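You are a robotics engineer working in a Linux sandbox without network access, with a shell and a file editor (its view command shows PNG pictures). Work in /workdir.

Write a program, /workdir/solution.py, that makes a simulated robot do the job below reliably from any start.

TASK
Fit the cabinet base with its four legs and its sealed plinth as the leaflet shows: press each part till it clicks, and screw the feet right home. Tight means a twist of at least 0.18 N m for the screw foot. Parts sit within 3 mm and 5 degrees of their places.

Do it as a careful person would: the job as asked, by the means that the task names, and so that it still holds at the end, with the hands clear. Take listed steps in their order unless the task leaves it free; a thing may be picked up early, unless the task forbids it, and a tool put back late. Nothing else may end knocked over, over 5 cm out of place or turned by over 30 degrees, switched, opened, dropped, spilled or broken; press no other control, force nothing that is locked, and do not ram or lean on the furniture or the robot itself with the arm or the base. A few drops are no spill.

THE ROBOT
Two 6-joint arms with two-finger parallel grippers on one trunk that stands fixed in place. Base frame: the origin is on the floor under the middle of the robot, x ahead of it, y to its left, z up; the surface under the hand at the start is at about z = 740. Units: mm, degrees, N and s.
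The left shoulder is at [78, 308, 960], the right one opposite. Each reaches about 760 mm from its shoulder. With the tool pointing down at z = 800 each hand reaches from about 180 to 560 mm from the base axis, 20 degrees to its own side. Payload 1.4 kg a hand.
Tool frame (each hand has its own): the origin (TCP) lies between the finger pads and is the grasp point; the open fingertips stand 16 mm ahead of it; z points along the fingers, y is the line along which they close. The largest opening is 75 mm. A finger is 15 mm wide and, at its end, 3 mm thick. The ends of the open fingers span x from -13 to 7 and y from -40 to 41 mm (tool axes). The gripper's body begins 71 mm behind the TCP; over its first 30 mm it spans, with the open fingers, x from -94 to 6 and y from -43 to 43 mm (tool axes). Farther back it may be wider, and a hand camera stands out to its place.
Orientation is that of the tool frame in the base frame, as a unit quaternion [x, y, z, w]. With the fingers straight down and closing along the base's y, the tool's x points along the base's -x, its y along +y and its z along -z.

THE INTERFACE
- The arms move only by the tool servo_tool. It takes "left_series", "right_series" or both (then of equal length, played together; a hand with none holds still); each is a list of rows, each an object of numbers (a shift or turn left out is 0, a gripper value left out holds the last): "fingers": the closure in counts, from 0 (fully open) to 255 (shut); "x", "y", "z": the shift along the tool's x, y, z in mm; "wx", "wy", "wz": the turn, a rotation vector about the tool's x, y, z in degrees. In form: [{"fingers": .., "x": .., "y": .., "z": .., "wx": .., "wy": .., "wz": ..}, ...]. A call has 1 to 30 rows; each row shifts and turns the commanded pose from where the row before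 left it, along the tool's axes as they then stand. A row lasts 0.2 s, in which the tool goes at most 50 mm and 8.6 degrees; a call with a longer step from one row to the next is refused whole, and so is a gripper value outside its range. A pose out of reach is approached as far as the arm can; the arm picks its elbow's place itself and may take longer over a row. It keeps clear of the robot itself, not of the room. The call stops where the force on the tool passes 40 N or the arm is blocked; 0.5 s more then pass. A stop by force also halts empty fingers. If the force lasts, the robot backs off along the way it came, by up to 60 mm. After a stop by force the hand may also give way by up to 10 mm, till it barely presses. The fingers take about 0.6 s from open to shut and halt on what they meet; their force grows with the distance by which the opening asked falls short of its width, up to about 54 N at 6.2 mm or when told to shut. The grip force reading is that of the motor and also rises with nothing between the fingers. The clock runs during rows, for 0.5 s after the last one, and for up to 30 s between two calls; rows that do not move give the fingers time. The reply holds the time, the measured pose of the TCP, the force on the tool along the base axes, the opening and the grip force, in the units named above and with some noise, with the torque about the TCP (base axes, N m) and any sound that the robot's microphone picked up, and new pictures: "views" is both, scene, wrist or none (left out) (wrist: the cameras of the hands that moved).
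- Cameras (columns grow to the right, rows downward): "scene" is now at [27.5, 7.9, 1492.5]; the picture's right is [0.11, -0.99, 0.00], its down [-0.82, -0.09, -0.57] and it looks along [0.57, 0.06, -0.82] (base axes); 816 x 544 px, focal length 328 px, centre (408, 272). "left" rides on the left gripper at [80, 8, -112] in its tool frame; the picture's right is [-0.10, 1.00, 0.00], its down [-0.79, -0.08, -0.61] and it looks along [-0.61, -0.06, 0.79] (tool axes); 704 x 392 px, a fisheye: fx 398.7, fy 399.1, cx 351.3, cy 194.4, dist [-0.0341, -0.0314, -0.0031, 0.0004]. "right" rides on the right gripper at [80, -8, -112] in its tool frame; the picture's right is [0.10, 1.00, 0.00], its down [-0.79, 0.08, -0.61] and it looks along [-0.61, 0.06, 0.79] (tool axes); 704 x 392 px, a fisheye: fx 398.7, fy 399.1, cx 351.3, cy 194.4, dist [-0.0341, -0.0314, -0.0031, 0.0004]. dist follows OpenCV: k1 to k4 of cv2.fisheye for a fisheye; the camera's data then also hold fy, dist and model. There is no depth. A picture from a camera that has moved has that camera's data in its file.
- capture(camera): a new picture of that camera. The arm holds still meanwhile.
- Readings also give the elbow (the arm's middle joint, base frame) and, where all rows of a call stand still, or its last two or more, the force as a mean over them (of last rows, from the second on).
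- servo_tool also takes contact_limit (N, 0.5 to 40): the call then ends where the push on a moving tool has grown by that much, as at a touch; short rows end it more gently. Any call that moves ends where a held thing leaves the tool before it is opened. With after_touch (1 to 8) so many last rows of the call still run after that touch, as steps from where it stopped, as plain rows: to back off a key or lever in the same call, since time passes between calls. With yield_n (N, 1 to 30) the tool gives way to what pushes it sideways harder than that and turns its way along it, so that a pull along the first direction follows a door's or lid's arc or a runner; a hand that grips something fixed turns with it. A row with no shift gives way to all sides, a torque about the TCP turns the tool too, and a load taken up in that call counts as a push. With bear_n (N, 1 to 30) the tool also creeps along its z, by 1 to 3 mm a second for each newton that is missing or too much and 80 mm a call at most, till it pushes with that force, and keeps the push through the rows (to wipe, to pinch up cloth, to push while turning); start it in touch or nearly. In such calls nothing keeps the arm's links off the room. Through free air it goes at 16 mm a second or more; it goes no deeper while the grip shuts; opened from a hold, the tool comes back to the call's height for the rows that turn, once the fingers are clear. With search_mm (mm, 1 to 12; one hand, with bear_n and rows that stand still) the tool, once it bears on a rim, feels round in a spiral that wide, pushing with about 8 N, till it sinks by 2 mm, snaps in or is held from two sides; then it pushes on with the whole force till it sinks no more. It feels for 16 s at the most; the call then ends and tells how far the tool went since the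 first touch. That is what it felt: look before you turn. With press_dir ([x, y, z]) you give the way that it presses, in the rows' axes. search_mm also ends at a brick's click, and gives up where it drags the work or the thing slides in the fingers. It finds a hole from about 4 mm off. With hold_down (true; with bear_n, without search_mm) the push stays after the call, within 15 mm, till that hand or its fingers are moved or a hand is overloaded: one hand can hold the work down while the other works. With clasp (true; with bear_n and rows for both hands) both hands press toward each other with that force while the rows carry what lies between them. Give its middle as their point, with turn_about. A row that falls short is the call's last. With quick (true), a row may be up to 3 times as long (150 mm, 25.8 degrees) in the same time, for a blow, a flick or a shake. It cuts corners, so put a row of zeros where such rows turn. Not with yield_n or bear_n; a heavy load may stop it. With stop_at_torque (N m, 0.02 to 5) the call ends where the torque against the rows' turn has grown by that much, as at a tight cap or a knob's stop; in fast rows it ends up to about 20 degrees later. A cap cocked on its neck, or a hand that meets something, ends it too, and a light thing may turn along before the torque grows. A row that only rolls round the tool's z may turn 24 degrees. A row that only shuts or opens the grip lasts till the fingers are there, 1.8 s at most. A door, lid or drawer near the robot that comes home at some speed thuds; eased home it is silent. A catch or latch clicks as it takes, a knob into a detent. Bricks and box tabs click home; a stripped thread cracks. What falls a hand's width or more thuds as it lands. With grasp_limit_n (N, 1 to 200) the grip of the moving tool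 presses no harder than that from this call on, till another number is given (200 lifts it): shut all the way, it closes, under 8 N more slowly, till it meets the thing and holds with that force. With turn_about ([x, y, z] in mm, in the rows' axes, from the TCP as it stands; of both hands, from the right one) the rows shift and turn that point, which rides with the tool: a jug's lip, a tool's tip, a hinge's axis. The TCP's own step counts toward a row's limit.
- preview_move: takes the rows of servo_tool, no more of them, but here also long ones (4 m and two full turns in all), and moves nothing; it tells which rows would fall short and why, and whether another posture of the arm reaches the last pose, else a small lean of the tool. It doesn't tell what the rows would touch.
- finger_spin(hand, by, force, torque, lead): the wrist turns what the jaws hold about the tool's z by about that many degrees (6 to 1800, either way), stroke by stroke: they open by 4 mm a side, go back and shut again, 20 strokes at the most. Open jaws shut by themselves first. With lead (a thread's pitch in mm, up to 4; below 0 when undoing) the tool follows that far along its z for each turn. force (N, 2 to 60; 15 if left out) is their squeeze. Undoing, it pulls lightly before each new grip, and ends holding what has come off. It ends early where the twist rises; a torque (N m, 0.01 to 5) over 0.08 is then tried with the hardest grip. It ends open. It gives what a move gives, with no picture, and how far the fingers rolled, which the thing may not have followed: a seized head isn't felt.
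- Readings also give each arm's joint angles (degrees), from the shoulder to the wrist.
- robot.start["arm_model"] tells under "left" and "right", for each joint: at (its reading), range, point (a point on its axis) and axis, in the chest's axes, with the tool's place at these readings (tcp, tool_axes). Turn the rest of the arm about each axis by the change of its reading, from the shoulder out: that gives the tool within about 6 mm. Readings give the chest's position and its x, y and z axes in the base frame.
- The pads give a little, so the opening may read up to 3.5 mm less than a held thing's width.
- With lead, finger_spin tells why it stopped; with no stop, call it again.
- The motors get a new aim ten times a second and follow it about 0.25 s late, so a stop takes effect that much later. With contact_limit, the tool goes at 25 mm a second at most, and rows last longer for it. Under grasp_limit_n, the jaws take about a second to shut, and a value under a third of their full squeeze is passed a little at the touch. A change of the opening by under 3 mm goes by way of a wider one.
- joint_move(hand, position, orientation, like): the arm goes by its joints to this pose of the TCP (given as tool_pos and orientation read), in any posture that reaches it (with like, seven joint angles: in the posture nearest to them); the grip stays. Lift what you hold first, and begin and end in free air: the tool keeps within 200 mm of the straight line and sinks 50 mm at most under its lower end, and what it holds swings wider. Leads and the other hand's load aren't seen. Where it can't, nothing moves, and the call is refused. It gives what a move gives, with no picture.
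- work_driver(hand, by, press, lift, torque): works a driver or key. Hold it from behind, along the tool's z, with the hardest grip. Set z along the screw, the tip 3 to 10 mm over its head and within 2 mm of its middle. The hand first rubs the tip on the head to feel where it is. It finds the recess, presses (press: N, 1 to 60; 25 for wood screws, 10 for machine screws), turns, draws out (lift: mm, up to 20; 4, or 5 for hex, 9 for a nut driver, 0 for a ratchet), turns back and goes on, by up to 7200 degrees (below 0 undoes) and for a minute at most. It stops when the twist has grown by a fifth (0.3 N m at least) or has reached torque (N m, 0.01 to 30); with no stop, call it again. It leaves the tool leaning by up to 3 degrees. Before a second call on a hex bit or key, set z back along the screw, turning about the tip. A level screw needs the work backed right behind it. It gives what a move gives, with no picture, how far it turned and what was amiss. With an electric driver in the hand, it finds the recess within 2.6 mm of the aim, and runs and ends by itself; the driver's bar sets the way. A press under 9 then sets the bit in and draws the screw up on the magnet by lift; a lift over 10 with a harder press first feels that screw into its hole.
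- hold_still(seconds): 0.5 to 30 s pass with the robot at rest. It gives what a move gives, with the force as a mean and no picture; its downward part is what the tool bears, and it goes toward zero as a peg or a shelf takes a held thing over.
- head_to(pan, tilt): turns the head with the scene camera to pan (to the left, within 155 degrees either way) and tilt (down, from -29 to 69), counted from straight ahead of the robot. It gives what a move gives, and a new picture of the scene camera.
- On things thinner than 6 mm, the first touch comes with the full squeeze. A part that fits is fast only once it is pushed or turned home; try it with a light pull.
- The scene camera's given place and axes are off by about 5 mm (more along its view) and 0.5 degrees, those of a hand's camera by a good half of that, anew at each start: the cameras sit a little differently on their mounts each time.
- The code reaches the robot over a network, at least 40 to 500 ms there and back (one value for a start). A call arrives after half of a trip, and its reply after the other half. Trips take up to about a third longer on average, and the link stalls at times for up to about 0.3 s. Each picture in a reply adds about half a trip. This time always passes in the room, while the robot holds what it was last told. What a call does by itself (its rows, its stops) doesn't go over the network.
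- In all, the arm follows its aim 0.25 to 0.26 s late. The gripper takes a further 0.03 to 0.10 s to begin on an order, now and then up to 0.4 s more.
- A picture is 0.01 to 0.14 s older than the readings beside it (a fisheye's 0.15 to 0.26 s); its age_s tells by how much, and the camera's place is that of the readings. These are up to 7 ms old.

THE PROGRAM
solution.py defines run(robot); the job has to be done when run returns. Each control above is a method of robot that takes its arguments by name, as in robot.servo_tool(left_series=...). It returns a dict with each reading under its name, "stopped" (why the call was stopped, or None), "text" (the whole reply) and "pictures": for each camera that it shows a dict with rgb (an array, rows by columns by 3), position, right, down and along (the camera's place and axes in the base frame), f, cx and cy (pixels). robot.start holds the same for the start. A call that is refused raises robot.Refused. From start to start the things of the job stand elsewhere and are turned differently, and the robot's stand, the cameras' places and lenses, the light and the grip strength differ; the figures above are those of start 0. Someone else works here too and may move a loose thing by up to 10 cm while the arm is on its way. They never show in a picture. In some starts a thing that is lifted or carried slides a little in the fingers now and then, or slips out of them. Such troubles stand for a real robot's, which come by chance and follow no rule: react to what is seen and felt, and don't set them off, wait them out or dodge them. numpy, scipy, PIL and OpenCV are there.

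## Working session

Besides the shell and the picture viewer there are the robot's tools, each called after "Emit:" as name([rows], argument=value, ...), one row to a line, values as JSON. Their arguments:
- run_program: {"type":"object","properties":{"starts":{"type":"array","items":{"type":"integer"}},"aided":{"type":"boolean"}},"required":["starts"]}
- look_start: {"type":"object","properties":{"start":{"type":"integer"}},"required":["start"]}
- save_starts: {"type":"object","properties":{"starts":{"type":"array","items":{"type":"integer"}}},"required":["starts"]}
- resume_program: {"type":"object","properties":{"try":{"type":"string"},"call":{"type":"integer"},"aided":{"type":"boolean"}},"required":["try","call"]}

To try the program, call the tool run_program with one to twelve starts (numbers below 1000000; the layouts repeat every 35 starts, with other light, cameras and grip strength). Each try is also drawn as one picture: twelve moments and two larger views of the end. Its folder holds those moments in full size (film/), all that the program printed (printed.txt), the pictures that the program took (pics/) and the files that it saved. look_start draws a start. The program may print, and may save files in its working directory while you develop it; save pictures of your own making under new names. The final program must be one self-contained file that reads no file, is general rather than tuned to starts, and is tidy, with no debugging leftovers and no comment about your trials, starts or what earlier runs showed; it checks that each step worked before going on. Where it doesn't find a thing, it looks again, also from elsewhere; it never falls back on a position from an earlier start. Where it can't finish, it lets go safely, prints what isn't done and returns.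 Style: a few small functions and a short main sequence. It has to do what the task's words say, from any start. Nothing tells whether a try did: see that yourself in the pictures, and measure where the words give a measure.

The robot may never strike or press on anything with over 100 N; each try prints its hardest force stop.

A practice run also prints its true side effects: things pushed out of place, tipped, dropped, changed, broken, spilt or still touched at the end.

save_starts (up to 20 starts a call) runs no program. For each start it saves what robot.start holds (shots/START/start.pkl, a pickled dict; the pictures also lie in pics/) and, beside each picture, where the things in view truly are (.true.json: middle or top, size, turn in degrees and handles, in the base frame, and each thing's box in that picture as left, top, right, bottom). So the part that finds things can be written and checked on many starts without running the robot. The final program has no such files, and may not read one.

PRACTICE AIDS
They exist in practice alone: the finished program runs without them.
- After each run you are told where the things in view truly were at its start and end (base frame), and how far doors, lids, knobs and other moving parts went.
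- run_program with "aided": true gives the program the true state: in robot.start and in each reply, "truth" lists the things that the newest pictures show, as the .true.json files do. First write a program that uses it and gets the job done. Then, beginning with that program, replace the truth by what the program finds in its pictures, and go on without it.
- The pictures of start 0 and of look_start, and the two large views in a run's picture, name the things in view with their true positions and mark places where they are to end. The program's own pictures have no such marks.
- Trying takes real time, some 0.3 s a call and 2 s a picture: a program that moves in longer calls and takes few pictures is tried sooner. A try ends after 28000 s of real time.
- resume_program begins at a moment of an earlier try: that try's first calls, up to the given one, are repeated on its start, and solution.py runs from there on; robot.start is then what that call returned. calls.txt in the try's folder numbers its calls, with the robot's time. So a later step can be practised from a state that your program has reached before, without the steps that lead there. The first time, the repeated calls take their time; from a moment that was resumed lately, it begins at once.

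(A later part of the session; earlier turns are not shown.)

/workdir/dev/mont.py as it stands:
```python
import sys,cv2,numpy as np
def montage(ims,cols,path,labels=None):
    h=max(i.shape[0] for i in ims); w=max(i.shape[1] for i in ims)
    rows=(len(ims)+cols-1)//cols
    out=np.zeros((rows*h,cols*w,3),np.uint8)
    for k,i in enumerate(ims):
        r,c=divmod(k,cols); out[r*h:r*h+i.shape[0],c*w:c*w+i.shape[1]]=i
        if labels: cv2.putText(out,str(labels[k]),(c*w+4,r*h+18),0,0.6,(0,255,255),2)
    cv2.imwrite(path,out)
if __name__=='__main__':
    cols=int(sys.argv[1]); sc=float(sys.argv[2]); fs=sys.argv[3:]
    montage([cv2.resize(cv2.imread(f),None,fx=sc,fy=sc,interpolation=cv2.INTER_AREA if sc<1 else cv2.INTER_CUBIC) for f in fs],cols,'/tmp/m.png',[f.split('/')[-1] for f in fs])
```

Emit:
run_program(starts=[105,106,107,108,109,110,111,112,113,114,115,116])

```text
start 105: the program ran to its end; ended at 1862 s after 896 calls; force stops 0; side effects: none; picture: runs/032_start105/film.png
truly, at the start (base frame, mm): cabinet base panel middle [502.0, -48.0, 749.0], turned 11.0 degrees; plinth clip middle [562.0, 184.0, 773.0], turned 80.0 degrees; plinth clip middle [558.0, -295.0, 773.0], turned -105.0 degrees; plinth board middle [524.0, -476.0, 792.0], turned 179.0 degrees; leg socket middle [534.0, 442.0, 757.0], turned -15.0 degrees; leg tube middle [375.0, 180.0, 786.0], turned -90.0 degrees; screw foot middle [615.0, 263.0, 762.0], turned 89.0 degrees; leg socket middle [502.0, -561.0, 757.0], turned -85.0 degrees; leg tube middle [355.0, -281.0, 786.0], turned -93.0 degrees; screw foot middle [511.0, -373.0, 762.0], turned -93.0 degrees; leg socket middle [380.0, 410.0, 757.0], turned -25.0 degrees; leg tube middle [455.0,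 180.0, 786.0], turned -90.0 degrees; screw foot middle [716.0, 210.0, 759.0], turned 154.0 degrees; leg socket middle [660.0, -224.0, 757.0], turned -136.0 degrees; leg tube middle [435.0, -285.0, 786.0], turned -93.0 degrees; screw foot middle [680.0, -346.0, 759.0], turned 89.0 degrees
truly, at the end (base frame, mm): cabinet base panel middle [433.0, -50.0, 749.0], turned 13.0 degrees; plinth clip middle [533.0, 28.0, 794.0], turned 13.0 degrees; plinth clip middle [309.0, -22.0, 794.0], turned 13.0 degrees; plinth board middle [414.0, 37.0, 804.0], turned 13.0 degrees; leg socket middle [535.0, 20.0, 765.0], turned -77.0 degrees; leg tube middle [311.0, -31.0, 803.0], turned -122.0 degrees; screw foot middle [535.0, 20.0, 840.0], turned 129.0 degrees; leg socket middle [343.0, -173.0, 765.0], turned -42.0 degrees; leg tube middle [343.0, -173.0, 803.0], turned -65.0 degrees; screw foot middle [343.0, -173.0, 840.0], turned -36.0 degrees; leg socket middle [311.0, -31.0, 765.0], turned -43.0 degrees; leg tube middle [535.0, 20.0, 803.0], turned -107.0 degrees; screw foot middle [311.0, -31.0, 840.0], turned 108.0 degrees; leg socket middle [567.0, -122.0, 765.0], turned -78.0 degrees; leg tube middle [567.0, -122.0, 803.0], turned -79.0 degrees; screw foot middle [567.0, -122.0, 840.0], turned 144.0 degrees
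The legs and the plinth are fitted.

start 106: the program ran to its end; ended at 2045 s after 854 calls; force stops 0; side effects: none; picture: runs/032_start106/film.png
truly, at the start (base frame, mm): cabinet base panel middle [328.0, -54.0, 749.0], turned -90.0 degrees; plinth clip middle [501.0, 219.0, 773.0], turned 78.0 degrees; plinth clip middle [372.0, -359.0, 773.0], turned -56.0 degrees; plinth board middle [363.0, -456.0, 792.0], turned -178.0 degrees; leg socket middle [373.0, 367.0, 765.0], turned -156.0 degrees; leg tube middle [314.0, 221.0, 786.0], turned -92.0 degrees; screw foot middle [477.0, 301.0, 762.0], turned -92.0 degrees; leg socket middle [197.0, -369.0, 771.0], turned -90.0 degrees; leg tube middle [197.0, -284.0, 786.0], turned -90.0 degrees; screw foot middle [388.0, -581.0, 759.0], turned 68.0 degrees; leg socket middle [505.0, 429.0, 757.0], turned 140.0 degrees; leg tube middle [394.0, 218.0, 786.0], turned -92.0 degrees; screw foot middle [609.0, 302.0, 760.0], turned 2.0 degrees; leg socket middle [413.0, -239.0, 770.0], turned 171.0 degrees; leg tube middle [574.0, -230.0, 779.0], turned 49.0 degrees; screw foot middle [626.0, -347.0, 759.0], turned -168.0 degrees
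truly, at the end (base frame, mm): cabinet base panel middle [327.0, -53.0, 749.0], turned -90.0 degrees; plinth clip middle [381.0, 61.0, 794.0], turned -90.0 degrees; plinth clip middle [379.0, -169.0, 794.0], turned -90.0 degrees; plinth board middle [414.0, -54.0, 804.0], turned -90.0 degrees; leg socket middle [228.0, 62.0, 765.0], turned 98.0 degrees; leg tube middle [228.0, 62.0, 803.0], turned -137.0 degrees; screw foot middle [228.0, 62.0, 840.0], turned -123.0 degrees; leg socket middle [226.0, -168.0, 765.0], turned -46.0 degrees; leg tube middle [226.0, -168.0, 803.0], turned -136.0 degrees; screw foot middle [371.0, -169.0, 840.0], turned 139.0 degrees; leg socket middle [373.0, 61.0, 765.0], turned 1.0 degrees; leg tube middle [373.0, 61.0, 803.0], turned -122.0 degrees; screw foot middle [373.0, 61.0, 840.0], turned -4.0 degrees; leg socket middle [371.0, -169.0, 765.0], turned 170.0 degrees; leg tube middle [371.0, -169.0, 803.0], turned 79.0 degrees; screw foot middle [226.0, -168.0, 840.0], turned -64.0 degrees
Setback: a plinth clip is not quite home
The legs and the plinth are fitted.

start 107: the program ran to its end; ended at 1740 s after 839 calls; force stops 0; side effects: none; picture: runs/032_start107/film.png
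truly, at the start (base frame, mm): cabinet base panel middle [377.0, -26.0, 749.0], turned -85.0 degrees; plinth clip middle [403.0, 235.0, 773.0], turned 79.0 degrees; plinth clip middle [431.0, -253.0, 773.0], turned -102.0 degrees; plinth board middle [335.0, -416.0, 792.0], turned -178.0 degrees; leg socket middle [297.0, 493.0, 757.0], turned -142.0 degrees; leg tube middle [216.0, 233.0, 786.0], turned -91.0 degrees; screw foot middle [377.0, 316.0, 762.0], turned -91.0 degrees; leg socket middle [228.0, -334.0, 771.0], turned -90.0 degrees; leg tube middle [227.0, -249.0, 786.0], turned -90.0 degrees; screw foot middle [256.0, -500.0, 759.0], turned -31.0 degrees; leg socket middle [551.0, 302.0, 757.0], turned -81.0 degrees; leg tube middle [296.0, 232.0, 786.0], turned -91.0 degrees; screw foot middle [547.0, 194.0, 759.0], turned 163.0 degrees; leg socket middle [541.0, -210.0, 757.0], turned 80.0 degrees; leg tube middle [307.0, -249.0, 786.0], turned -90.0 degrees; screw foot middle [468.0, -333.0, 762.0], turned -90.0 degrees
truly, at the end (base frame, mm): cabinet base panel middle [377.0, -26.0, 749.0], turned -85.0 degrees; plinth clip middle [421.0, 93.0, 794.0], turned -85.0 degrees; plinth clip middle [439.0, -136.0, 794.0], turned -85.0 degrees; plinth board middle [465.0, -18.0, 804.0], turned -86.0 degrees; leg socket middle [268.0, 81.0, 765.0], turned 103.0 degrees; leg tube middle [268.0, 81.0, 803.0], turned -86.0 degrees; screw foot middle [268.0, 81.0, 840.0], turned -126.0 degrees; leg socket middle [287.0, -148.0, 765.0], turned -55.0 degrees; leg tube middle [287.0, -148.0, 803.0], turned -71.0 degrees; screw foot middle [431.0, -137.0, 840.0], turned 16.0 degrees; leg socket middle [412.0, 93.0, 765.0], turned -105.0 degrees; leg tube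 middle [412.0, 93.0, 803.0], turned -101.0 degrees; screw foot middle [412.0, 93.0, 840.0], turned 158.0 degrees; leg socket middle [431.0, -137.0, 765.0], turned -36.0 degrees; leg tube middle [431.0, -137.0, 803.0], turned -85.0 degrees; screw foot middle [287.0, -148.0, 840.0], turned -29.0 degrees
The legs and the plinth are fitted.

start 108: the program ran to its end; ended at 1901 s after 952 calls; force stops 0; side effects: none; picture: runs/032_start108/film.png
truly, at the start (base frame, mm): cabinet base panel middle [329.0, -52.0, 749.0], turned -88.0 degrees; plinth clip middle [455.0, 171.0, 773.0], turned 33.0 degrees; plinth clip middle [412.0, -284.0, 773.0], turned -100.0 degrees; plinth board middle [392.0, -455.0, 792.0], turned -178.0 degrees; leg socket middle [267.0, 418.0, 757.0], turned -122.0 degrees; leg tube middle [214.0, 176.0, 786.0], turned -92.0 degrees; screw foot middle [377.0, 257.0, 762.0], turned -92.0 degrees; leg socket middle [291.0, -235.0, 769.0], turned -175.0 degrees; leg tube middle [225.0, -567.0, 779.0], turned -123.0 degrees; screw foot middle [372.0, -366.0, 762.0], turned -88.0 degrees; leg socket middle [353.0, 318.0, 764.0], turned -63.0 degrees; leg tube middle [294.0, 174.0, 786.0], turned -92.0 degrees; screw foot middle [648.0, 257.0, 759.0], turned -2.0 degrees; leg socket middle [508.0, -271.0, 760.0], turned -55.0 degrees; leg tube middle [534.0, -157.0, 779.0], turned 121.0 degrees; screw foot middle [388.0, -562.0, 759.0], turned -69.0 degrees
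truly, at the end (base frame, mm): cabinet base panel middle [329.0, -53.0, 749.0], turned -88.0 degrees; plinth clip middle [379.0, 64.0, 794.0], turned -88.0 degrees; plinth clip middle [388.0, -166.0, 794.0], turned -88.0 degrees; plinth board middle [418.0, -49.0, 804.0], turned -88.0 degrees; leg socket middle [370.0, 64.0, 765.0], turned 121.0 degrees; leg tube middle [225.0, 58.0, 803.0], turned -60.0 degrees; screw foot middle [225.0, 58.0, 840.0], turned -92.0 degrees; leg socket middle [233.0, -171.0, 765.0], turned -158.0 degrees; leg tube middle [233.0, -171.0, 803.0], turned -1.0 degrees; screw foot middle [378.0, -166.0, 840.0], turned -32.0 degrees; leg socket middle [225.0, 58.0, 765.0], turned -56.0 degrees; leg tube middle [370.0, 64.0, 803.0], turned -104.0 degrees; screw foot middle [370.0, 64.0, 840.0], turned -32.0 degrees; leg socket middle [378.0, -166.0, 765.0], turned 10.0 degrees; leg tube middle [378.0, -166.0, 803.0], turned 154.0 degrees; screw foot middle [233.0, -171.0, 840.0], turned -32.0 degrees
Setback: the leg socket is not where it was
Setback: the leg tube is not where it was
The legs and the plinth are fitted.

start 109: the program ran to its end; ended at 1967 s after 942 calls; force stops 0; side effects: none; picture: runs/032_start109/film.png
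truly, at the start (base frame, mm): cabinet base panel middle [461.0, -109.0, 749.0], turned -95.0 degrees; plinth clip middle [482.0, 126.0, 773.0], turned -163.0 degrees; plinth clip middle [478.0, -335.0, 773.0], turned -102.0 degrees; plinth board middle [414.0, -647.0, 786.0], turned 11.0 degrees; leg socket middle [491.0, 275.0, 758.0], turned 154.0 degrees; leg tube middle [373.0, 376.0, 779.0], turned -70.0 degrees; screw foot middle [406.0, 207.0, 762.0], turned -92.0 degrees; leg socket middle [275.0, -415.0, 771.0], turned -90.0 degrees; leg tube middle [275.0, -330.0, 786.0], turned -90.0 degrees; screw foot middle [529.0, -480.0, 758.0], turned 160.0 degrees; leg socket middle [259.0, 338.0, 757.0], turned 133.0 degrees; leg tube middle [323.0, 125.0, 786.0], turned -92.0 degrees; screw foot middle [641.0, 194.0, 759.0], turned 128.0 degrees; leg socket middle [289.0, -201.0, 758.0], turned 54.0 degrees; leg tube middle [355.0, -330.0, 786.0], turned -90.0 degrees; screw foot middle [601.0, -369.0, 759.0], turned -88.0 degrees
truly, at the end (base frame, mm): cabinet base panel middle [454.0, -106.0, 749.0], turned -96.0 degrees; plinth clip middle [520.0, 2.0, 794.0], turned -97.0 degrees; plinth clip middle [494.0, -227.0, 794.0], turned -97.0 degrees; plinth board middle [540.0, -116.0, 804.0], turned -96.0 degrees; leg socket middle [511.0, 3.0, 765.0], turned 177.0 degrees; leg tube middle [367.0, 19.0, 803.0], turned -137.0 degrees; screw foot middle [367.0, 19.0, 840.0], turned -40.0 degrees; leg socket middle [485.0, -225.0, 765.0], turned -51.0 degrees; leg tube middle [485.0, -225.0, 803.0], turned -82.0 degrees; screw foot middle [485.0, -225.0, 840.0], turned -101.0 degrees; leg socket middle [367.0, 19.0, 765.0], turned 6.0 degrees; leg tube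 middle [511.0, 3.0, 803.0], turned -114.0 degrees; screw foot middle [511.0, 3.0, 840.0], turned 147.0 degrees; leg socket middle [341.0, -209.0, 765.0], turned -1.0 degrees; leg tube middle [341.0, -209.0, 803.0], turned -67.0 degrees; screw foot middle [341.0, -209.0, 840.0], turned -40.0 degrees
Setback: the screw foot is not where it was
Setback: a sealing strip is not quite home
The legs and the plinth are fitted.

start 110: the program ran to its end; ended at 1742 s after 804 calls; force stops 0; side effects: none; picture: runs/032_start110/film.png
truly, at the start (base frame, mm): cabinet base panel middle [426.0, 54.0, 749.0], turned -83.0 degrees; plinth clip middle [563.0, 277.0, 773.0], turned -111.0 degrees; plinth clip middle [518.0, -189.0, 773.0], turned 119.0 degrees; plinth board middle [445.0, -360.0, 792.0], turned 180.0 degrees; leg socket middle [325.0, 365.0, 771.0], turned -90.0 degrees; leg tube middle [325.0, 280.0, 786.0], turned -90.0 degrees; screw foot middle [485.0, 365.0, 762.0], turned -90.0 degrees; leg socket middle [302.0, -279.0, 771.0], turned -87.0 degrees; leg tube middle [298.0, -194.0, 786.0], turned -87.0 degrees; screw foot middle [462.0, -270.0, 762.0], turned -87.0 degrees; leg socket middle [339.0, 429.0, 758.0], turned 76.0 degrees; leg tube middle [405.0, 280.0, 786.0], turned -90.0 degrees; screw foot middle [388.0, 534.0, 759.0], turned -179.0 degrees; leg socket middle [382.0, -274.0, 771.0], turned -87.0 degrees; leg tube middle [643.0, 132.0, 779.0], turned -61.0 degrees; screw foot middle [509.0, -452.0, 759.0], turned -9.0 degrees
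truly, at the end (base frame, mm): cabinet base panel middle [425.0, 53.0, 749.0], turned -83.0 degrees; plinth clip middle [465.0, 173.0, 794.0], turned -83.0 degrees; plinth clip middle [492.0, -55.0, 794.0], turned -84.0 degrees; plinth board middle [513.0, 63.0, 804.0], turned -83.0 degrees; leg socket middle [457.0, 173.0, 765.0], turned -128.0 degrees; leg tube middle [313.0, 156.0, 803.0], turned -129.0 degrees; screw foot middle [313.0, 156.0, 840.0], turned -110.0 degrees; leg socket middle [339.0, -72.0, 765.0], turned -66.0 degrees; leg tube middle [339.0, -72.0, 803.0], turned -80.0 degrees; screw foot middle [339.0, -72.0, 840.0], turned -27.0 degrees; leg socket middle [313.0, 156.0, 765.0], turned -26.0 degrees; leg tube middle [457.0, 173.0, 803.0], turned -113.0 degrees; screw foot middle [457.0, 173.0, 840.0], turned 153.0 degrees; leg socket middle [483.0, -56.0, 765.0], turned -66.0 degrees; leg tube middle [483.0, -56.0, 803.0], turned -70.0 degrees; screw foot middle [483.0, -56.0, 840.0], turned 48.0 degrees
Setback: a plinth clip is not quite home
The legs and the plinth are fitted.

start 111: the program ran to its end; ended at 1632 s after 806 calls; force stops 0; side effects: none; picture: runs/032_start111/film.png
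truly, at the start (base frame, mm): cabinet base panel middle [477.0, 3.0, 749.0], turned -90.0 degrees; plinth clip middle [498.0, 234.0, 773.0], turned 156.0 degrees; plinth clip middle [438.0, -209.0, 773.0], turned 151.0 degrees; plinth board middle [490.0, -455.0, 792.0], turned -176.0 degrees; leg socket middle [543.0, 379.0, 757.0], turned 103.0 degrees; leg tube middle [297.0, 225.0, 786.0], turned -91.0 degrees; screw foot middle [458.0, 307.0, 762.0], turned -91.0 degrees; leg socket middle [289.0, -293.0, 771.0], turned -92.0 degrees; leg tube middle [292.0, -208.0, 786.0], turned -92.0 degrees; screw foot middle [449.0, -298.0, 762.0], turned -92.0 degrees; leg socket middle [613.0, 246.0, 757.0], turned 149.0 degrees; leg tube middle [377.0, 223.0, 786.0], turned -91.0 degrees; screw foot middle [359.0, 397.0, 759.0], turned -89.0 degrees; leg socket middle [369.0, -295.0, 771.0], turned -92.0 degrees; leg tube middle [372.0, -210.0, 786.0], turned -92.0 degrees; screw foot middle [657.0, -272.0, 759.0], turned -105.0 degrees
truly, at the end (base frame, mm): cabinet base panel middle [445.0, 5.0, 749.0], turned -91.0 degrees; plinth clip middle [501.0, 119.0, 794.0], turned -92.0 degrees; plinth clip middle [496.0, -111.0, 794.0], turned -92.0 degrees; plinth board middle [532.0, 2.0, 804.0], turned -91.0 degrees; leg socket middle [347.0, 122.0, 765.0], turned 161.0 degrees; leg tube middle [347.0, 122.0, 803.0], turned -107.0 degrees; screw foot middle [347.0, 122.0, 840.0], turned -110.0 degrees; leg socket middle [343.0, -108.0, 765.0], turned -62.0 degrees; leg tube middle [343.0, -108.0, 803.0], turned -78.0 degrees; screw foot middle [343.0, -108.0, 840.0], turned -43.0 degrees; leg socket middle [492.0, 119.0, 765.0], turned -167.0 degrees; leg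 tube middle [492.0, 119.0, 803.0], turned -108.0 degrees; screw foot middle [492.0, 119.0, 840.0], turned -102.0 degrees; leg socket middle [487.0, -111.0, 765.0], turned -108.0 degrees; leg tube middle [487.0, -111.0, 803.0], turned -78.0 degrees; screw foot middle [487.0, -111.0, 840.0], turned -58.0 degrees
Setback: a plinth clip is not quite home
The legs and the plinth are fitted.

start 112: the program ran to its end; ended at 6610 s after 2635 calls; force stops 0; side effects: none; picture: runs/032_start112/film.png
truly, at the start (base frame, mm): cabinet base panel middle [426.0, -96.0, 749.0], turned -90.0 degrees; plinth clip middle [454.0, 154.0, 773.0], turned 63.0 degrees; plinth clip middle [470.0, -397.0, 773.0], turned -46.0 degrees; plinth board middle [436.0, -535.0, 792.0], turned -173.0 degrees; leg socket middle [583.0, 361.0, 757.0], turned -73.0 degrees; leg tube middle [306.0, 125.0, 786.0], turned -86.0 degrees; screw foot middle [671.0, 118.0, 759.0], turned 96.0 degrees; leg socket middle [310.0, -417.0, 771.0], turned -88.0 degrees; leg tube middle [307.0, -332.0, 786.0], turned -88.0 degrees; screw foot middle [637.0, -274.0, 759.0], turned -14.0 degrees; leg socket middle [488.0, 336.0, 757.0], turned -58.0 degrees; leg tube middle [386.0, 131.0, 786.0], turned -86.0 degrees; screw foot middle [716.0, 197.0, 759.0], turned 31.0 degrees; leg socket middle [390.0, -414.0, 771.0], turned -88.0 degrees; leg tube middle [386.0, -329.0, 786.0], turned -88.0 degrees; screw foot middle [613.0, -388.0, 760.0], turned 24.0 degrees
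truly, at the end (base frame, mm): cabinet base panel middle [328.0, -102.0, 749.0], turned -68.0 degrees; plinth clip middle [332.0, 26.0, 794.0], turned -60.0 degrees; plinth clip middle [421.0, -187.0, 794.0], turned -65.0 degrees; plinth board middle [436.0, -535.0, 792.0], turned -173.0 degrees; leg socket middle [325.0, 22.0, 765.0], turned -95.0 degrees; screw foot middle [279.0, -246.0, 840.0], turned 71.0 degrees; leg socket middle [279.0, -246.0, 765.0], turned -20.0 degrees; leg tube middle [279.0, -246.0, 803.0], turned -34.0 degrees; screw foot middle [191.0, -34.0, 840.0], turned 169.0 degrees; leg socket middle [191.0, -34.0, 765.0], turned -21.0 degrees; leg tube middle [325.0, 22.0, 803.0], turned -63.0 degrees; screw foot middle [413.0, -191.0, 840.0], turned 109.0 degrees; leg socket middle [413.0, -191.0, 765.0], turned -35.0 degrees; leg tube middle [413.0, -191.0, 803.0], turned -50.0 degrees; screw foot middle [325.0, 22.0, 858.0], turned 9.0 degrees; plinth seal middle [558.0, 310.0, 748.0], turned 4.0 degrees
Setback: the panel is not where it was
Setback: the screw foot is not where it was
Setback: the screw foot is not where it was
Setback: the panel is not where it was
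Setback: the screw foot is not where it was
Setback: the panel is not where it was
Setback: the screw foot is not where it was
Setback: no screw foot is to be seen
Setback: the panel is not where it was
Setback: the screw foot is not where it was
Setback: the left arm was stopped in row 3 (left hand): the arm was blocked; the commanded pose is now the measured one
Setback: no screw foot is to be seen
Setback: no screw foot is to be seen
Setback: no screw foot is to be seen
Setback: no screw foot is to be seen
Setback: no screw foot is to be seen
Setback: no screw foot is to be seen
Setback: no screw foot is to be seen
Setback: no screw foot is to be seen
Setback: no screw foot is to be seen
Not done: screw foot, plinth board, sealing strip

start 113: the program ran to its end; ended at 1705 s after 829 calls; force stops 0; side effects: none; picture: runs/032_start113/film.png
truly, at the start (base frame, mm): cabinet base panel middle [364.0, -41.0, 749.0], turned -87.0 degrees; plinth clip middle [514.0, 192.0, 773.0], turned -149.0 degrees; plinth clip middle [424.0, -297.0, 773.0], turned 132.0 degrees; plinth board middle [386.0, -465.0, 792.0], turned 177.0 degrees; leg socket middle [430.0, 410.0, 757.0], turned -140.0 degrees; leg tube middle [241.0, 359.0, 779.0], turned 16.0 degrees; screw foot middle [435.0, 265.0, 762.0], turned -90.0 degrees; leg socket middle [276.0, -383.0, 771.0], turned -89.0 degrees; leg tube middle [319.0, -586.0, 779.0], turned -85.0 degrees; screw foot middle [436.0, -381.0, 762.0], turned -89.0 degrees; leg socket middle [575.0, 304.0, 760.0], turned 17.0 degrees; leg tube middle [587.0, -24.0, 779.0], turned 9.0 degrees; screw foot middle [673.0, 180.0, 759.0], turned -44.0 degrees; leg socket middle [211.0, -195.0, 758.0],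 turned -105.0 degrees; leg tube middle [355.0, -297.0, 786.0], turned -89.0 degrees; screw foot middle [577.0, -391.0, 760.0], turned -172.0 degrees
truly, at the end (base frame, mm): cabinet base panel middle [364.0, -43.0, 749.0], turned -87.0 degrees; plinth clip middle [412.0, 75.0, 794.0], turned -87.0 degrees; plinth clip middle [423.0, -155.0, 794.0], turned -87.0 degrees; plinth board middle [451.0, -38.0, 804.0], turned -87.0 degrees; leg socket middle [404.0, 75.0, 765.0], turned 178.0 degrees; leg tube middle [259.0, 67.0, 803.0], turned -71.0 degrees; screw foot middle [259.0, 67.0, 840.0], turned -121.0 degrees; leg socket middle [259.0, 67.0, 765.0], turned -26.0 degrees; leg tube middle [270.0, -162.0, 803.0], turned -8.0 degrees; screw foot middle [270.0, -162.0, 840.0], turned -30.0 degrees; leg socket middle [415.0, -155.0, 765.0], turned -43.0 degrees; leg tube middle [404.0, 75.0, 803.0], turned 28.0 degrees; screw foot middle [404.0, 75.0, 840.0], turned -45.0 degrees; leg socket middle [270.0, -162.0, 765.0], turned -80.0 degrees; leg tube middle [415.0, -155.0, 803.0], turned -72.0 degrees; screw foot middle [415.0, -155.0, 840.0], turned -143.0 degrees
Setback: the plinth clip is not where it was
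The legs and the plinth are fitted.

start 114: the program ran to its end; ended at 1922 s after 935 calls; force stops 0; side effects: none; picture: runs/032_start114/film.png
truly, at the start (base frame, mm): cabinet base panel middle [420.0, -44.0, 749.0], turned -86.0 degrees; plinth clip middle [559.0, 204.0, 773.0], turned -158.0 degrees; plinth clip middle [386.0, -355.0, 773.0], turned -142.0 degrees; plinth board middle [491.0, -475.0, 792.0], turned 177.0 degrees; leg socket middle [318.0, 334.0, 757.0], turned -41.0 degrees; leg tube middle [325.0, 180.0, 786.0], turned -90.0 degrees; screw foot middle [485.0, 265.0, 762.0], turned -90.0 degrees; leg socket middle [276.0, -217.0, 758.0], turned 104.0 degrees; leg tube middle [308.0, -284.0, 786.0], turned -86.0 degrees; screw foot middle [474.0, -356.0, 762.0], turned -86.0 degrees; leg socket middle [535.0, 475.0, 758.0], turned 51.0 degrees; leg tube middle [405.0, 180.0, 786.0], turned -90.0 degrees; leg socket middle [604.0, -230.0, 760.0], turned 60.0 degrees; leg tube middle [388.0, -277.0, 786.0], turned -86.0 degrees; plinth seal middle [506.0, 465.0, 748.0], turned 121.0 degrees; leg kitting board middle [445.0, 225.0, 752.0], turned -90.0 degrees
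truly, at the end (base frame, mm): cabinet base panel middle [419.0, -44.0, 749.0], turned -86.0 degrees; plinth clip middle [464.0, 74.0, 794.0], turned -85.0 degrees; plinth clip middle [482.0, -155.0, 794.0], turned -85.0 degrees; plinth board middle [507.0, -37.0, 804.0], turned -85.0 degrees; leg socket middle [311.0, 63.0, 765.0], turned -157.0 degrees; leg tube middle [311.0, 63.0, 803.0], turned -101.0 degrees; screw foot middle [311.0, 63.0, 840.0], turned -119.0 degrees; leg socket middle [328.0, -167.0, 765.0], turned 144.0 degrees; leg tube middle [328.0, -167.0, 803.0], turned -51.0 degrees; screw foot middle [328.0, -167.0, 840.0], turned -29.0 degrees; leg socket middle [455.0, 74.0, 765.0], turned 23.0 degrees; leg tube middle [455.0, 74.0, 803.0], turned -100.0 degrees; screw foot middle [473.0, -156.0, 840.0], turned -149.0 degrees; leg socket middle [473.0, -156.0, 765.0], turned 101.0 degrees; leg tube middle [473.0, -156.0, 803.0], turned -66.0 degrees; screw foot middle [455.0, 74.0, 840.0], turned 56.0 degrees
Setback: the screw foot has moved in the fingers
Setback: a plinth board is not quite home
The legs and the plinth are fitted.

start 115: the program ran to its end; ended at 2100 s after 1009 calls; force stops 1, the hardest at 40 N; side effects: none; picture: runs/032_start115/film.png
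truly, at the start (base frame, mm): cabinet base panel middle [353.0, -39.0, 749.0], turned -87.0 degrees; plinth clip middle [462.0, 184.0, 773.0], turned -53.0 degrees; plinth clip middle [445.0, -336.0, 773.0], turned 43.0 degrees; plinth board middle [357.0, -457.0, 792.0], turned -180.0 degrees; leg socket middle [360.0, 402.0, 758.0], turned -83.0 degrees; leg tube middle [225.0, 180.0, 786.0], turned -90.0 degrees; screw foot middle [385.0, 265.0, 762.0], turned -90.0 degrees; leg socket middle [348.0, -539.0, 757.0], turned 10.0 degrees; leg tube middle [237.0, -277.0, 786.0], turned -87.0 degrees; screw foot middle [540.0, -260.0, 760.0], turned 175.0 degrees; leg socket middle [483.0, 394.0, 766.0], turned 4.0 degrees; leg tube middle [548.0, 27.0, 779.0], turned -4.0 degrees; screw foot middle [465.0, 265.0, 762.0], turned -90.0 degrees; leg socket middle [201.0, -216.0, 758.0], turned -173.0 degrees; leg tube middle [317.0, -272.0, 786.0], turned -87.0 degrees; screw foot middle [543.0, -373.0, 760.0], turned 147.0 degrees
truly, at the end (base frame, mm): cabinet base panel middle [354.0, -39.0, 749.0], turned -87.0 degrees; plinth clip middle [402.0, 79.0, 794.0], turned -87.0 degrees; plinth clip middle [414.0, -151.0, 794.0], turned -87.0 degrees; plinth board middle [443.0, -34.0, 804.0], turned -87.0 degrees; leg socket middle [393.0, 78.0, 765.0], turned -172.0 degrees; leg tube middle [248.0, 70.0, 803.0], turned -102.0 degrees; screw foot middle [248.0, 70.0, 840.0], turned -120.0 degrees; leg socket middle [405.0, -152.0, 765.0], turned 73.0 degrees; leg tube middle [406.0, -152.0, 803.0], turned 15.0 degrees; screw foot middle [261.0, -160.0, 840.0], turned 37.0 degrees; leg socket middle [248.0, 70.0, 765.0], turned -102.0 degrees; leg tube middle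 [393.0, 78.0, 803.0], turned -46.0 degrees; screw foot middle [393.0, 78.0, 840.0], turned -105.0 degrees; leg socket middle [261.0, -160.0, 765.0], turned -59.0 degrees; leg tube middle [261.0, -160.0, 803.0], turned -50.0 degrees; screw foot middle [406.0, -152.0, 840.0], turned 173.0 degrees
Setback: the leg socket is not where it was
Setback: the right arm was kept short of its aim
Setback: the leg tube is not where it was
The legs and the plinth are fitted.

start 116: the program ran to its end; ended at 1689 s after 814 calls; force stops 0; side effects: none; picture: runs/032_start116/film.png
truly, at the start (base frame, mm): cabinet base panel middle [320.0, -94.0, 749.0], turned -86.0 degrees; plinth clip middle [338.0, 212.0, 773.0], turned 113.0 degrees; plinth clip middle [437.0, -350.0, 773.0], turned 56.0 degrees; plinth board middle [385.0, -521.0, 792.0], turned -177.0 degrees; leg socket middle [447.0, 324.0, 757.0], turned -69.0 degrees; leg tube middle [225.0, 130.0, 786.0], turned -90.0 degrees; screw foot middle [663.0, 69.0, 759.0], turned -43.0 degrees; leg socket middle [210.0, -405.0, 771.0], turned -94.0 degrees; leg tube middle [216.0, -320.0, 786.0], turned -94.0 degrees; screw foot middle [370.0, -416.0, 762.0], turned -94.0 degrees; leg socket middle [357.0, 311.0, 758.0], turned -13.0 degrees; leg tube middle [305.0, 130.0, 786.0], turned -90.0 degrees; screw foot middle [465.0, 215.0, 762.0], turned -90.0 degrees; leg socket middle [535.0, -190.0, 757.0], turned 23.0 degrees; leg tube middle [296.0, -326.0, 786.0], turned -94.0 degrees; screw foot middle [549.0, -378.0, 759.0], turned 161.0 degrees
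truly, at the end (base frame, mm): cabinet base panel middle [327.0, -93.0, 749.0], turned -88.0 degrees; plinth clip middle [376.0, 24.0, 794.0], turned -88.0 degrees; plinth clip middle [386.0, -205.0, 794.0], turned -88.0 degrees; plinth board middle [416.0, -89.0, 804.0], turned -88.0 degrees; leg socket middle [368.0, 24.0, 765.0], turned -113.0 degrees; leg tube middle [368.0, 24.0, 803.0], turned -103.0 degrees; screw foot middle [368.0, 24.0, 840.0], turned -16.0 degrees; leg socket middle [232.0, -212.0, 765.0], turned -31.0 degrees; leg tube middle [232.0, -212.0, 803.0], turned -32.0 degrees; screw foot middle [377.0, -206.0, 840.0], turned -51.0 degrees; leg socket middle [223.0, 18.0, 765.0], turned -73.0 degrees; leg tube middle [223.0, 18.0, 803.0], turned -117.0 degrees; screw foot middle [223.0, 18.0, 840.0], turned -106.0 degrees; leg socket middle [377.0, -206.0, 765.0], turned 26.0 degrees; leg tube middle [377.0, -206.0, 803.0], turned -77.0 degrees; screw foot middle [232.0, -212.0, 840.0], turned -62.0 degrees
The legs and the plinth are fitted.
```

```bash
cd /workdir; ls runs/032_start112 runs/032_start112/film; ls runs/032_start112/pics | wc -l; ls runs/032_start112/pics | head; head -5 runs/032_start112/calls.txt | cut -c1-400; ls runs/032_start112/pics | grep scene.png | tr '\n' ' '; cat dev/mr.py; cat dev/lastscene.py
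```

```text
runs/032_start112:
calls.txt
film
film.png
pics
printed.txt
solution.py

runs/032_start112/film:
00_0s.png
01_620s.png
02_1136s.png
03_2091s.png
04_2954s.png
05_3613s.png
06_4088s.png
07_4733s.png
08_5382s.png
09_5973s.png
10_6241s.png
11_6610s.png
2058
000_left.json
000_left.png
000_right.json
000_right.png
000_scene.json
000_scene.png
004_scene.json
004_scene.png
008_left.json
008_left.png
1 4.1 s servo_tool
2 9.5 s servo_tool
3 9.8 s capture
4 17.0 s servo_tool
5 18.4 s servo_tool
000_scene.png 004_scene.png 062_scene.png 065_scene.png 066_scene.png 1023_scene.png 1025_scene.png 1034_scene.png 1036_scene.png 1161_scene.png 1162_scene.png 1163_scene.png 1317_scene.png 1318_scene.png 1327_scene.png 1328_scene.png 143_scene.png 1549_scene.png 1618_scene.png 1621_scene.png 165_scene.png 1725_scene.png 1726_scene.png 1837_scene.png 1838_scene.png 190_scene.png 1958_scene.png 1959_scene.png 2096_scene.png 2097_scene.png 209_scene.png 2219_scene.png 2220_scene.png 2328_scene.png 2329_scene.png 232_scene.png 234_scene.png 2456_scene.png 2457_scene.png 2562_scene.png 2563_scene.png 260_scene.png 284_scene.png 306_scene.png 333_scene.png 359_scene.png 384_scene.png 393_scene.png 394_scene.png 428_scene.png 442_scene.png 444_scene.png 616_scene.png 617_scene.png 628_scene.png 629_scene.png 783_scene.png 849_scene.png 877_scene.png 939_scene.png import sys,cv2
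from mont import montage
cols=int(sys.argv[1]); sc=float(sys.argv[2]); import os; fs=[f for f in sys.argv[3:] if os.path.exists(f)]
def ld(f):
    i=cv2.imread(f)
    if 'left' in f or 'right' in f: i=i[::-1,::-1]
    return cv2.resize(i,None,fx=sc,fy=sc,interpolation=cv2.INTER_AREA if sc<1 else cv2.INTER_CUBIC)
montage([ld(f) for f in fs],cols,'/tmp/m.png',[f.split('/')[-1] for f in fs])
import sys,glob,os,cv2
from mont import montage
ims=[];names=[]
for a in sys.argv[2:]:
    R,_,i=a.partition(':'); fs=sorted(glob.glob(f'/workdir/runs/{R}/pics/*scene.png'),key=lambda f:int(os.path.basename(f).split('_')[0])); f=fs[int(i or -1)]
    ims.append(cv2.resize(cv2.imread(f)[130:400,150:690],None,fx=1.17,fy=1.17,interpolation=cv2.INTER_CUBIC)); names.append(R+' '+os.path.basename(f))
montage(ims,int(sys.argv[1]),'/tmp/m.png',names)
```

View /workdir/runs/032_start112/film.png

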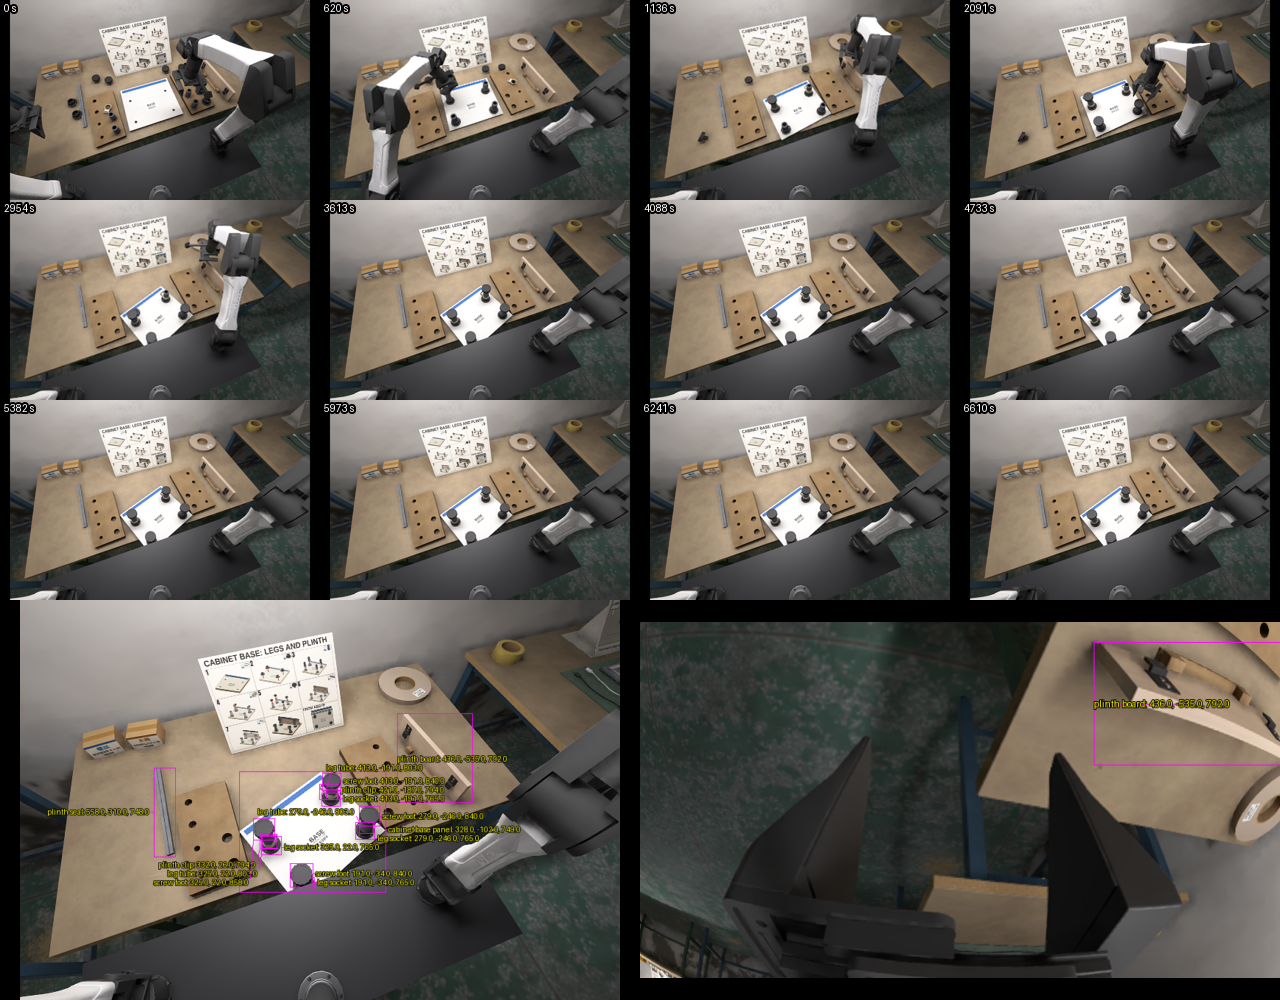

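```bash
cd /workdir/dev; cat > scn2.py <<'E'
import sys,cv2
from mont import montage
R=sys.argv[2]; ims=[]
for n in sys.argv[3:]:
    ims.append(cv2.resize(cv2.imread(f'/workdir/runs/{R}/pics/{n}_scene.png')[130:420,130:670],None,fx=.98,fy=.98,interpolation=cv2.INTER_CUBIC))
montage(ims,int(sys.argv[1]),'/tmp/m.png',sys.argv[3:])
E
python scn2.py 3 032_start112 384 393 394 428 442 444 616 617 628 629 783 849 877 939 1023; cd ..; ls runs/032_start112/pics | grep png | sort -n | awk -F_ '$1>=384 && $1<=650' | sed 's/.png//' | tr '\n' ' '; sed -n 394,446p runs/032_start112/calls.txt | tr '\n' ';'
```

```text
384_scene 386_left 393_scene 394_scene 395_left 397_left 399_left 401_right 403_right 405_right 408_right 415_right 417_right 419_right 428_scene 433_left 442_scene 444_scene 445_left 447_right 449_right 451_right 453_left 455_left 457_left 459_left 461_left 463_left 465_left 468_right 470_right 472_right 474_left 477_left 479_left 481_left 483_left 485_left 488_left 490_left 493_right 495_right 497_right 499_right 502_right 504_left 507_left 509_left 511_right 513_right 515_right 517_right 519_right 521_right 524_left 527_left 529_left 531_right 533_right 535_right 537_right 539_left 541_left 543_left 545_right 547_right 550_right 552_right 554_right 556_right 558_right 560_right 562_right 564_right 566_right 568_right 570_right 572_right 574_right 576_right 580_right 582_right 584_right 586_right 588_right 591_right 601_right 603_right 616_scene 617_scene 620_left 628_scene 629_scene 630_left 632_left 634_left 636_right 638_right 640_right 642_left 644_left 646_left 648_left 650_left 394 855.3 s servo_tool;395 855.5 s capture;396 857.5 s servo_tool;397 859.1 s servo_tool;398 860.7 s servo_tool;399 862.2 s servo_tool;400 863.2 s servo_tool;401 870.1 s servo_tool;402 871.1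 s servo_tool;403 872.0 s servo_tool;404 872.3 s capture;405 874.2 s servo_tool;406 874.4 s capture;407 875.0 s capture;408 876.8 s servo_tool;409 877.2 s capture;410 879.6 s servo_tool;411 879.8 s capture;412 882.6 s servo_tool;413 882.9 s capture;414 886.0 s servo_tool;415 889.7 s capture;416 896.3 s servo_tool;417 896.5 s capture;418 899.4 s servo_tool;419 899.6 s capture;420 902.9 s servo_tool;421 903.1 s capture;422 906.2 s servo_tool;423 906.4 s capture;424 910.4 s servo_tool;425 910.7 s capture;426 914.9 s servo_tool;427 915.1 s capture;428 920.8 s servo_tool;429 921.2 s capture;430 924.1 s servo_tool;431 924.3 s capture;432 927.1 s servo_tool;433 927.4 s capture;434 929.8 s servo_tool;435 939.8 s capture;436 947.1 s servo_tool;437 948.3 s servo_tool;438 948.5 s capture;439 952.5 s servo_tool;440 952.8 s capture;441 956.8 s servo_tool;442 957.0 s capture;443 960.3 s servo_tool;444 960.5 s capture;445 963.3 s servo_tool;446 963.6 s capture;
```

View /tmp/m.png

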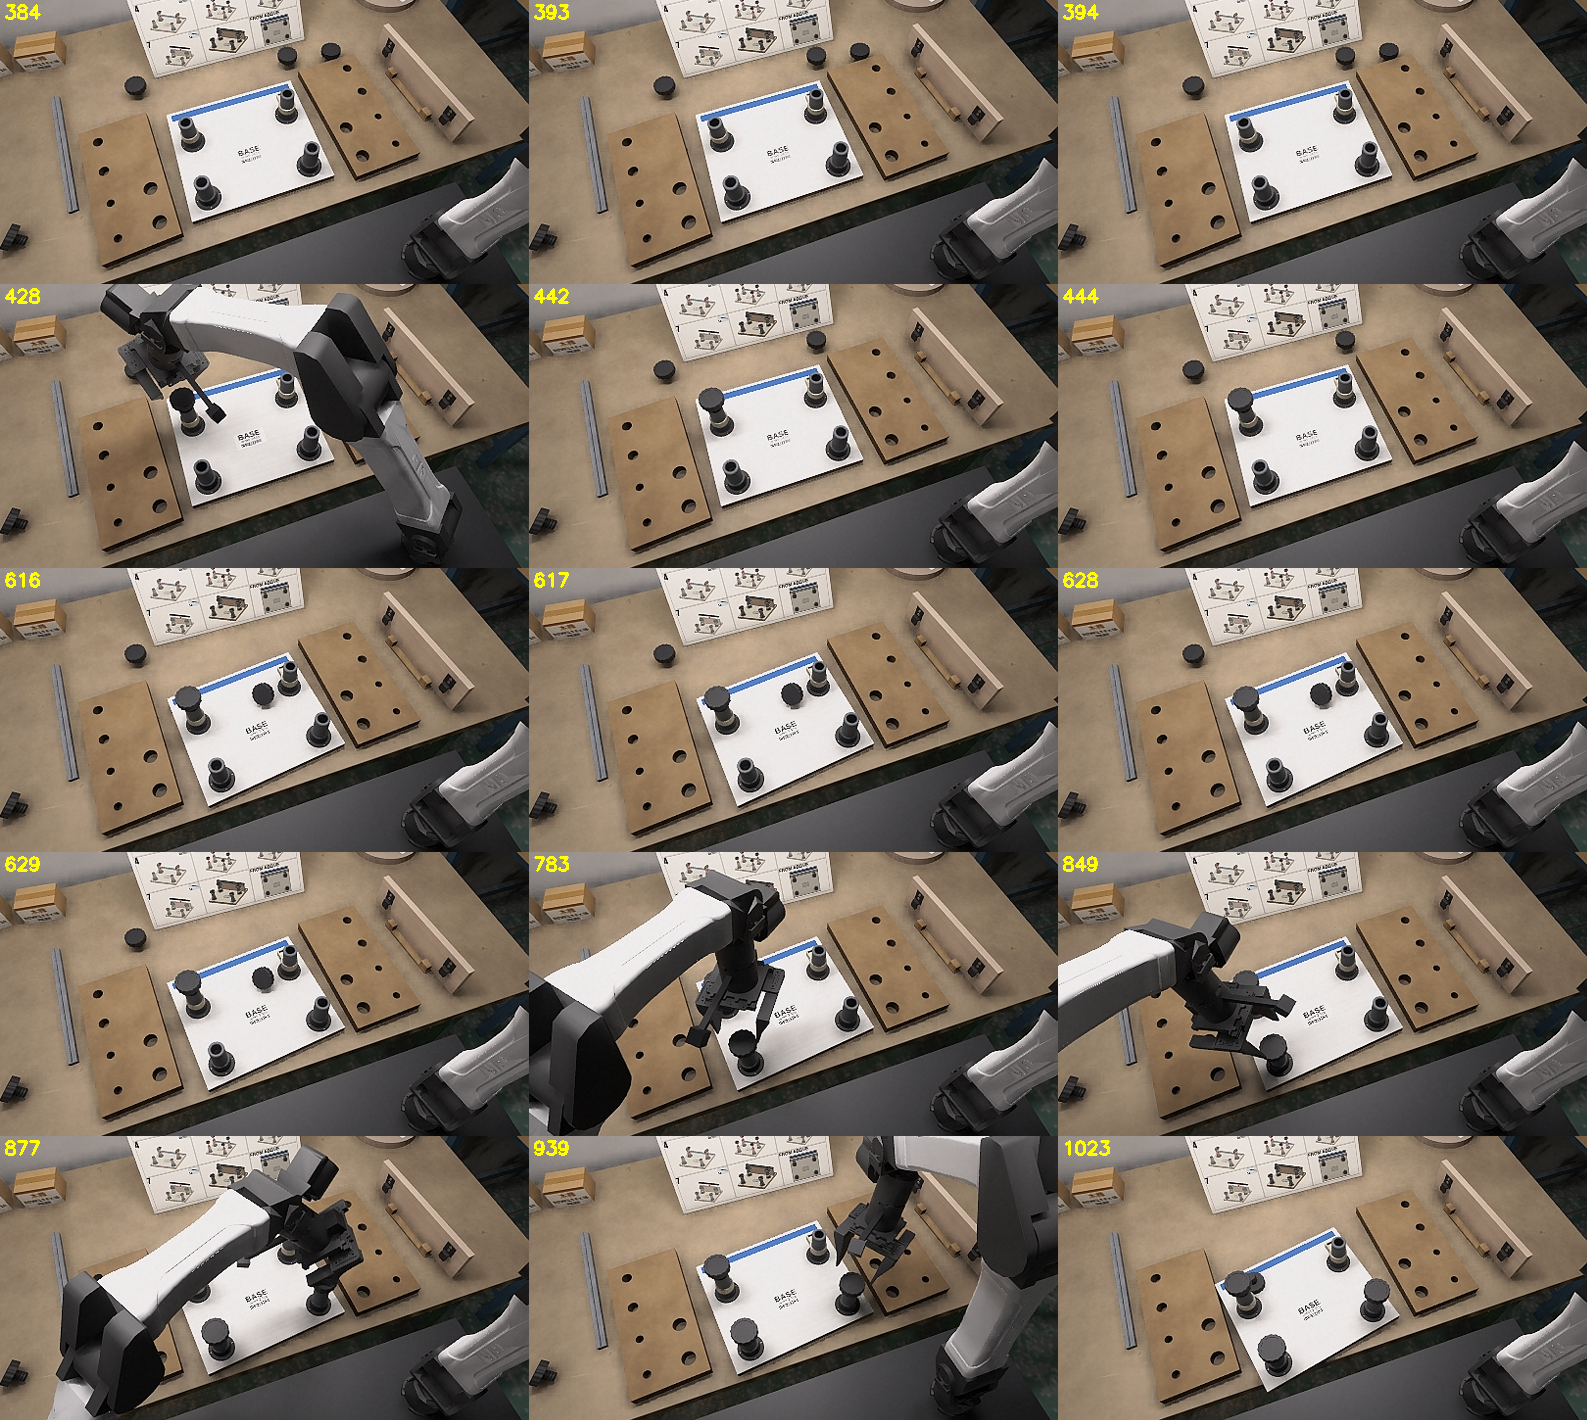

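```bash
cd /workdir/dev; P=../runs/032_start112/pics; python mr.py 2 1.1 $P/386_left.png $P/415_right.png $P/417_right.png $P/419_right.png $P/433_left.png $P/620_left.png; sed -n 384,393p ../runs/032_start112/calls.txt | tr '\n' ';'; echo; sed -n 446,480p ../runs/032_start112/calls.txt | tr '\n' ';'; for f in 384_scene 386_left 393_scene 428_scene 433_left 442_scene; do echo $f; cat $P/$f.json | tr -d ' \n' | cut -c1-400; echo; done; wc -l ../runs/032_start112/calls.txt
```

```text
384 830.6 s servo_tool;385 832.0 s servo_tool;386 833.5 s servo_tool;387 834.9 s servo_tool;388 836.3 s servo_tool;389 838.2 s servo_tool;390 838.5 s capture;391 846.1 s servo_tool;392 847.5 s servo_tool;393 854.4 s servo_tool;
446 963.6 s capture;447 970.0 s servo_tool;448 970.2 s capture;449 972.7 s servo_tool;450 972.9 s capture;451 980.0 s servo_tool;452 981.0 s servo_tool;453 981.7 s capture;454 988.5 s servo_tool;455 988.8 s capture;456 994.0 s servo_tool;457 994.3 s capture;458 997.2 s servo_tool;459 997.4 s capture;460 1004.4 s servo_tool;461 1006.4 s servo_tool;462 1006.7 s capture;463 1013.3 s servo_tool;464 1023.6 s capture;465 1028.6 s servo_tool;466 1028.8 s capture;467 1031.8 s servo_tool;468 1032.1 s capture;469 1038.4 s servo_tool;470 1039.1 s capture;471 1045.5 s servo_tool;472 1045.8 s capture;473 1048.5 s servo_tool;474 1048.8 s capture;475 1053.8 s servo_tool;476 1054.0 s capture;477 1057.6 s servo_tool;478 1057.8 s capture;479 1062.6 s servo_tool;480 1062.9 s capture;384_scene
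{"position":[19.0,-22.0,1486.6],"right":[-0.3215,-0.9469,0.0],"down":[-0.8191,0.2781,-0.5017],"along":[0.4751,-0.1613,-0.865],"f":372.5,"cx":408.0,"cy":272.0,"age_s":0.121}

386_left
{"position":[315.0,438.9,935.9],"right":[-0.4544,0.8549,-0.2503],"down":[0.7587,0.5187,0.3941],"along":[0.4668,-0.0109,-0.8843],"f":398.7,"cx":351.3,"cy":194.4,"fy":399.1,"dist":[-0.0341,-0.0314,-0.0031,0.0004],"model":"fisheye","age_s":0.193}

393_scene
{"position":[19.0,-22.0,1486.6],"right":[-0.3215,-0.9469,0.0],"down":[-0.8191,0.2781,-0.5017],"along":[0.4751,-0.1613,-0.865],"f":372.5,"cx":408.0,"cy":272.0,"age_s":0.12}

428_scene
{"position":[19.0,-22.0,1486.6],"right":[-0.3215,-0.9469,0.0],"down":[-0.8191,0.2781,-0.5017],"along":[0.4751,-0.1613,-0.865],"f":372.5,"cx":408.0,"cy":272.0,"age_s":0.131}

433_left
{"position":[426.8,-98.3,1003.0],"right":[-0.8903,0.4231,-0.1679],"down":[0.1656,0.6446,0.7464],"along":[0.4241,0.6367,-0.6439],"f":398.7,"cx":351.3,"cy":194.4,"fy":399.1,"dist":[-0.0341,-0.0314,-0.0031,0.0004],"model":"fisheye","age_s":0.219}

442_scene
{"position":[19.0,-22.0,1486.6],"right":[-0.3215,-0.9469,0.0],"down":[-0.8191,0.2781,-0.5017],"along":[0.4751,-0.1613,-0.865],"f":372.5,"cx":408.0,"cy":272.0,"age_s":0.107}

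2635 ../runs/032_start112/calls.txt
```

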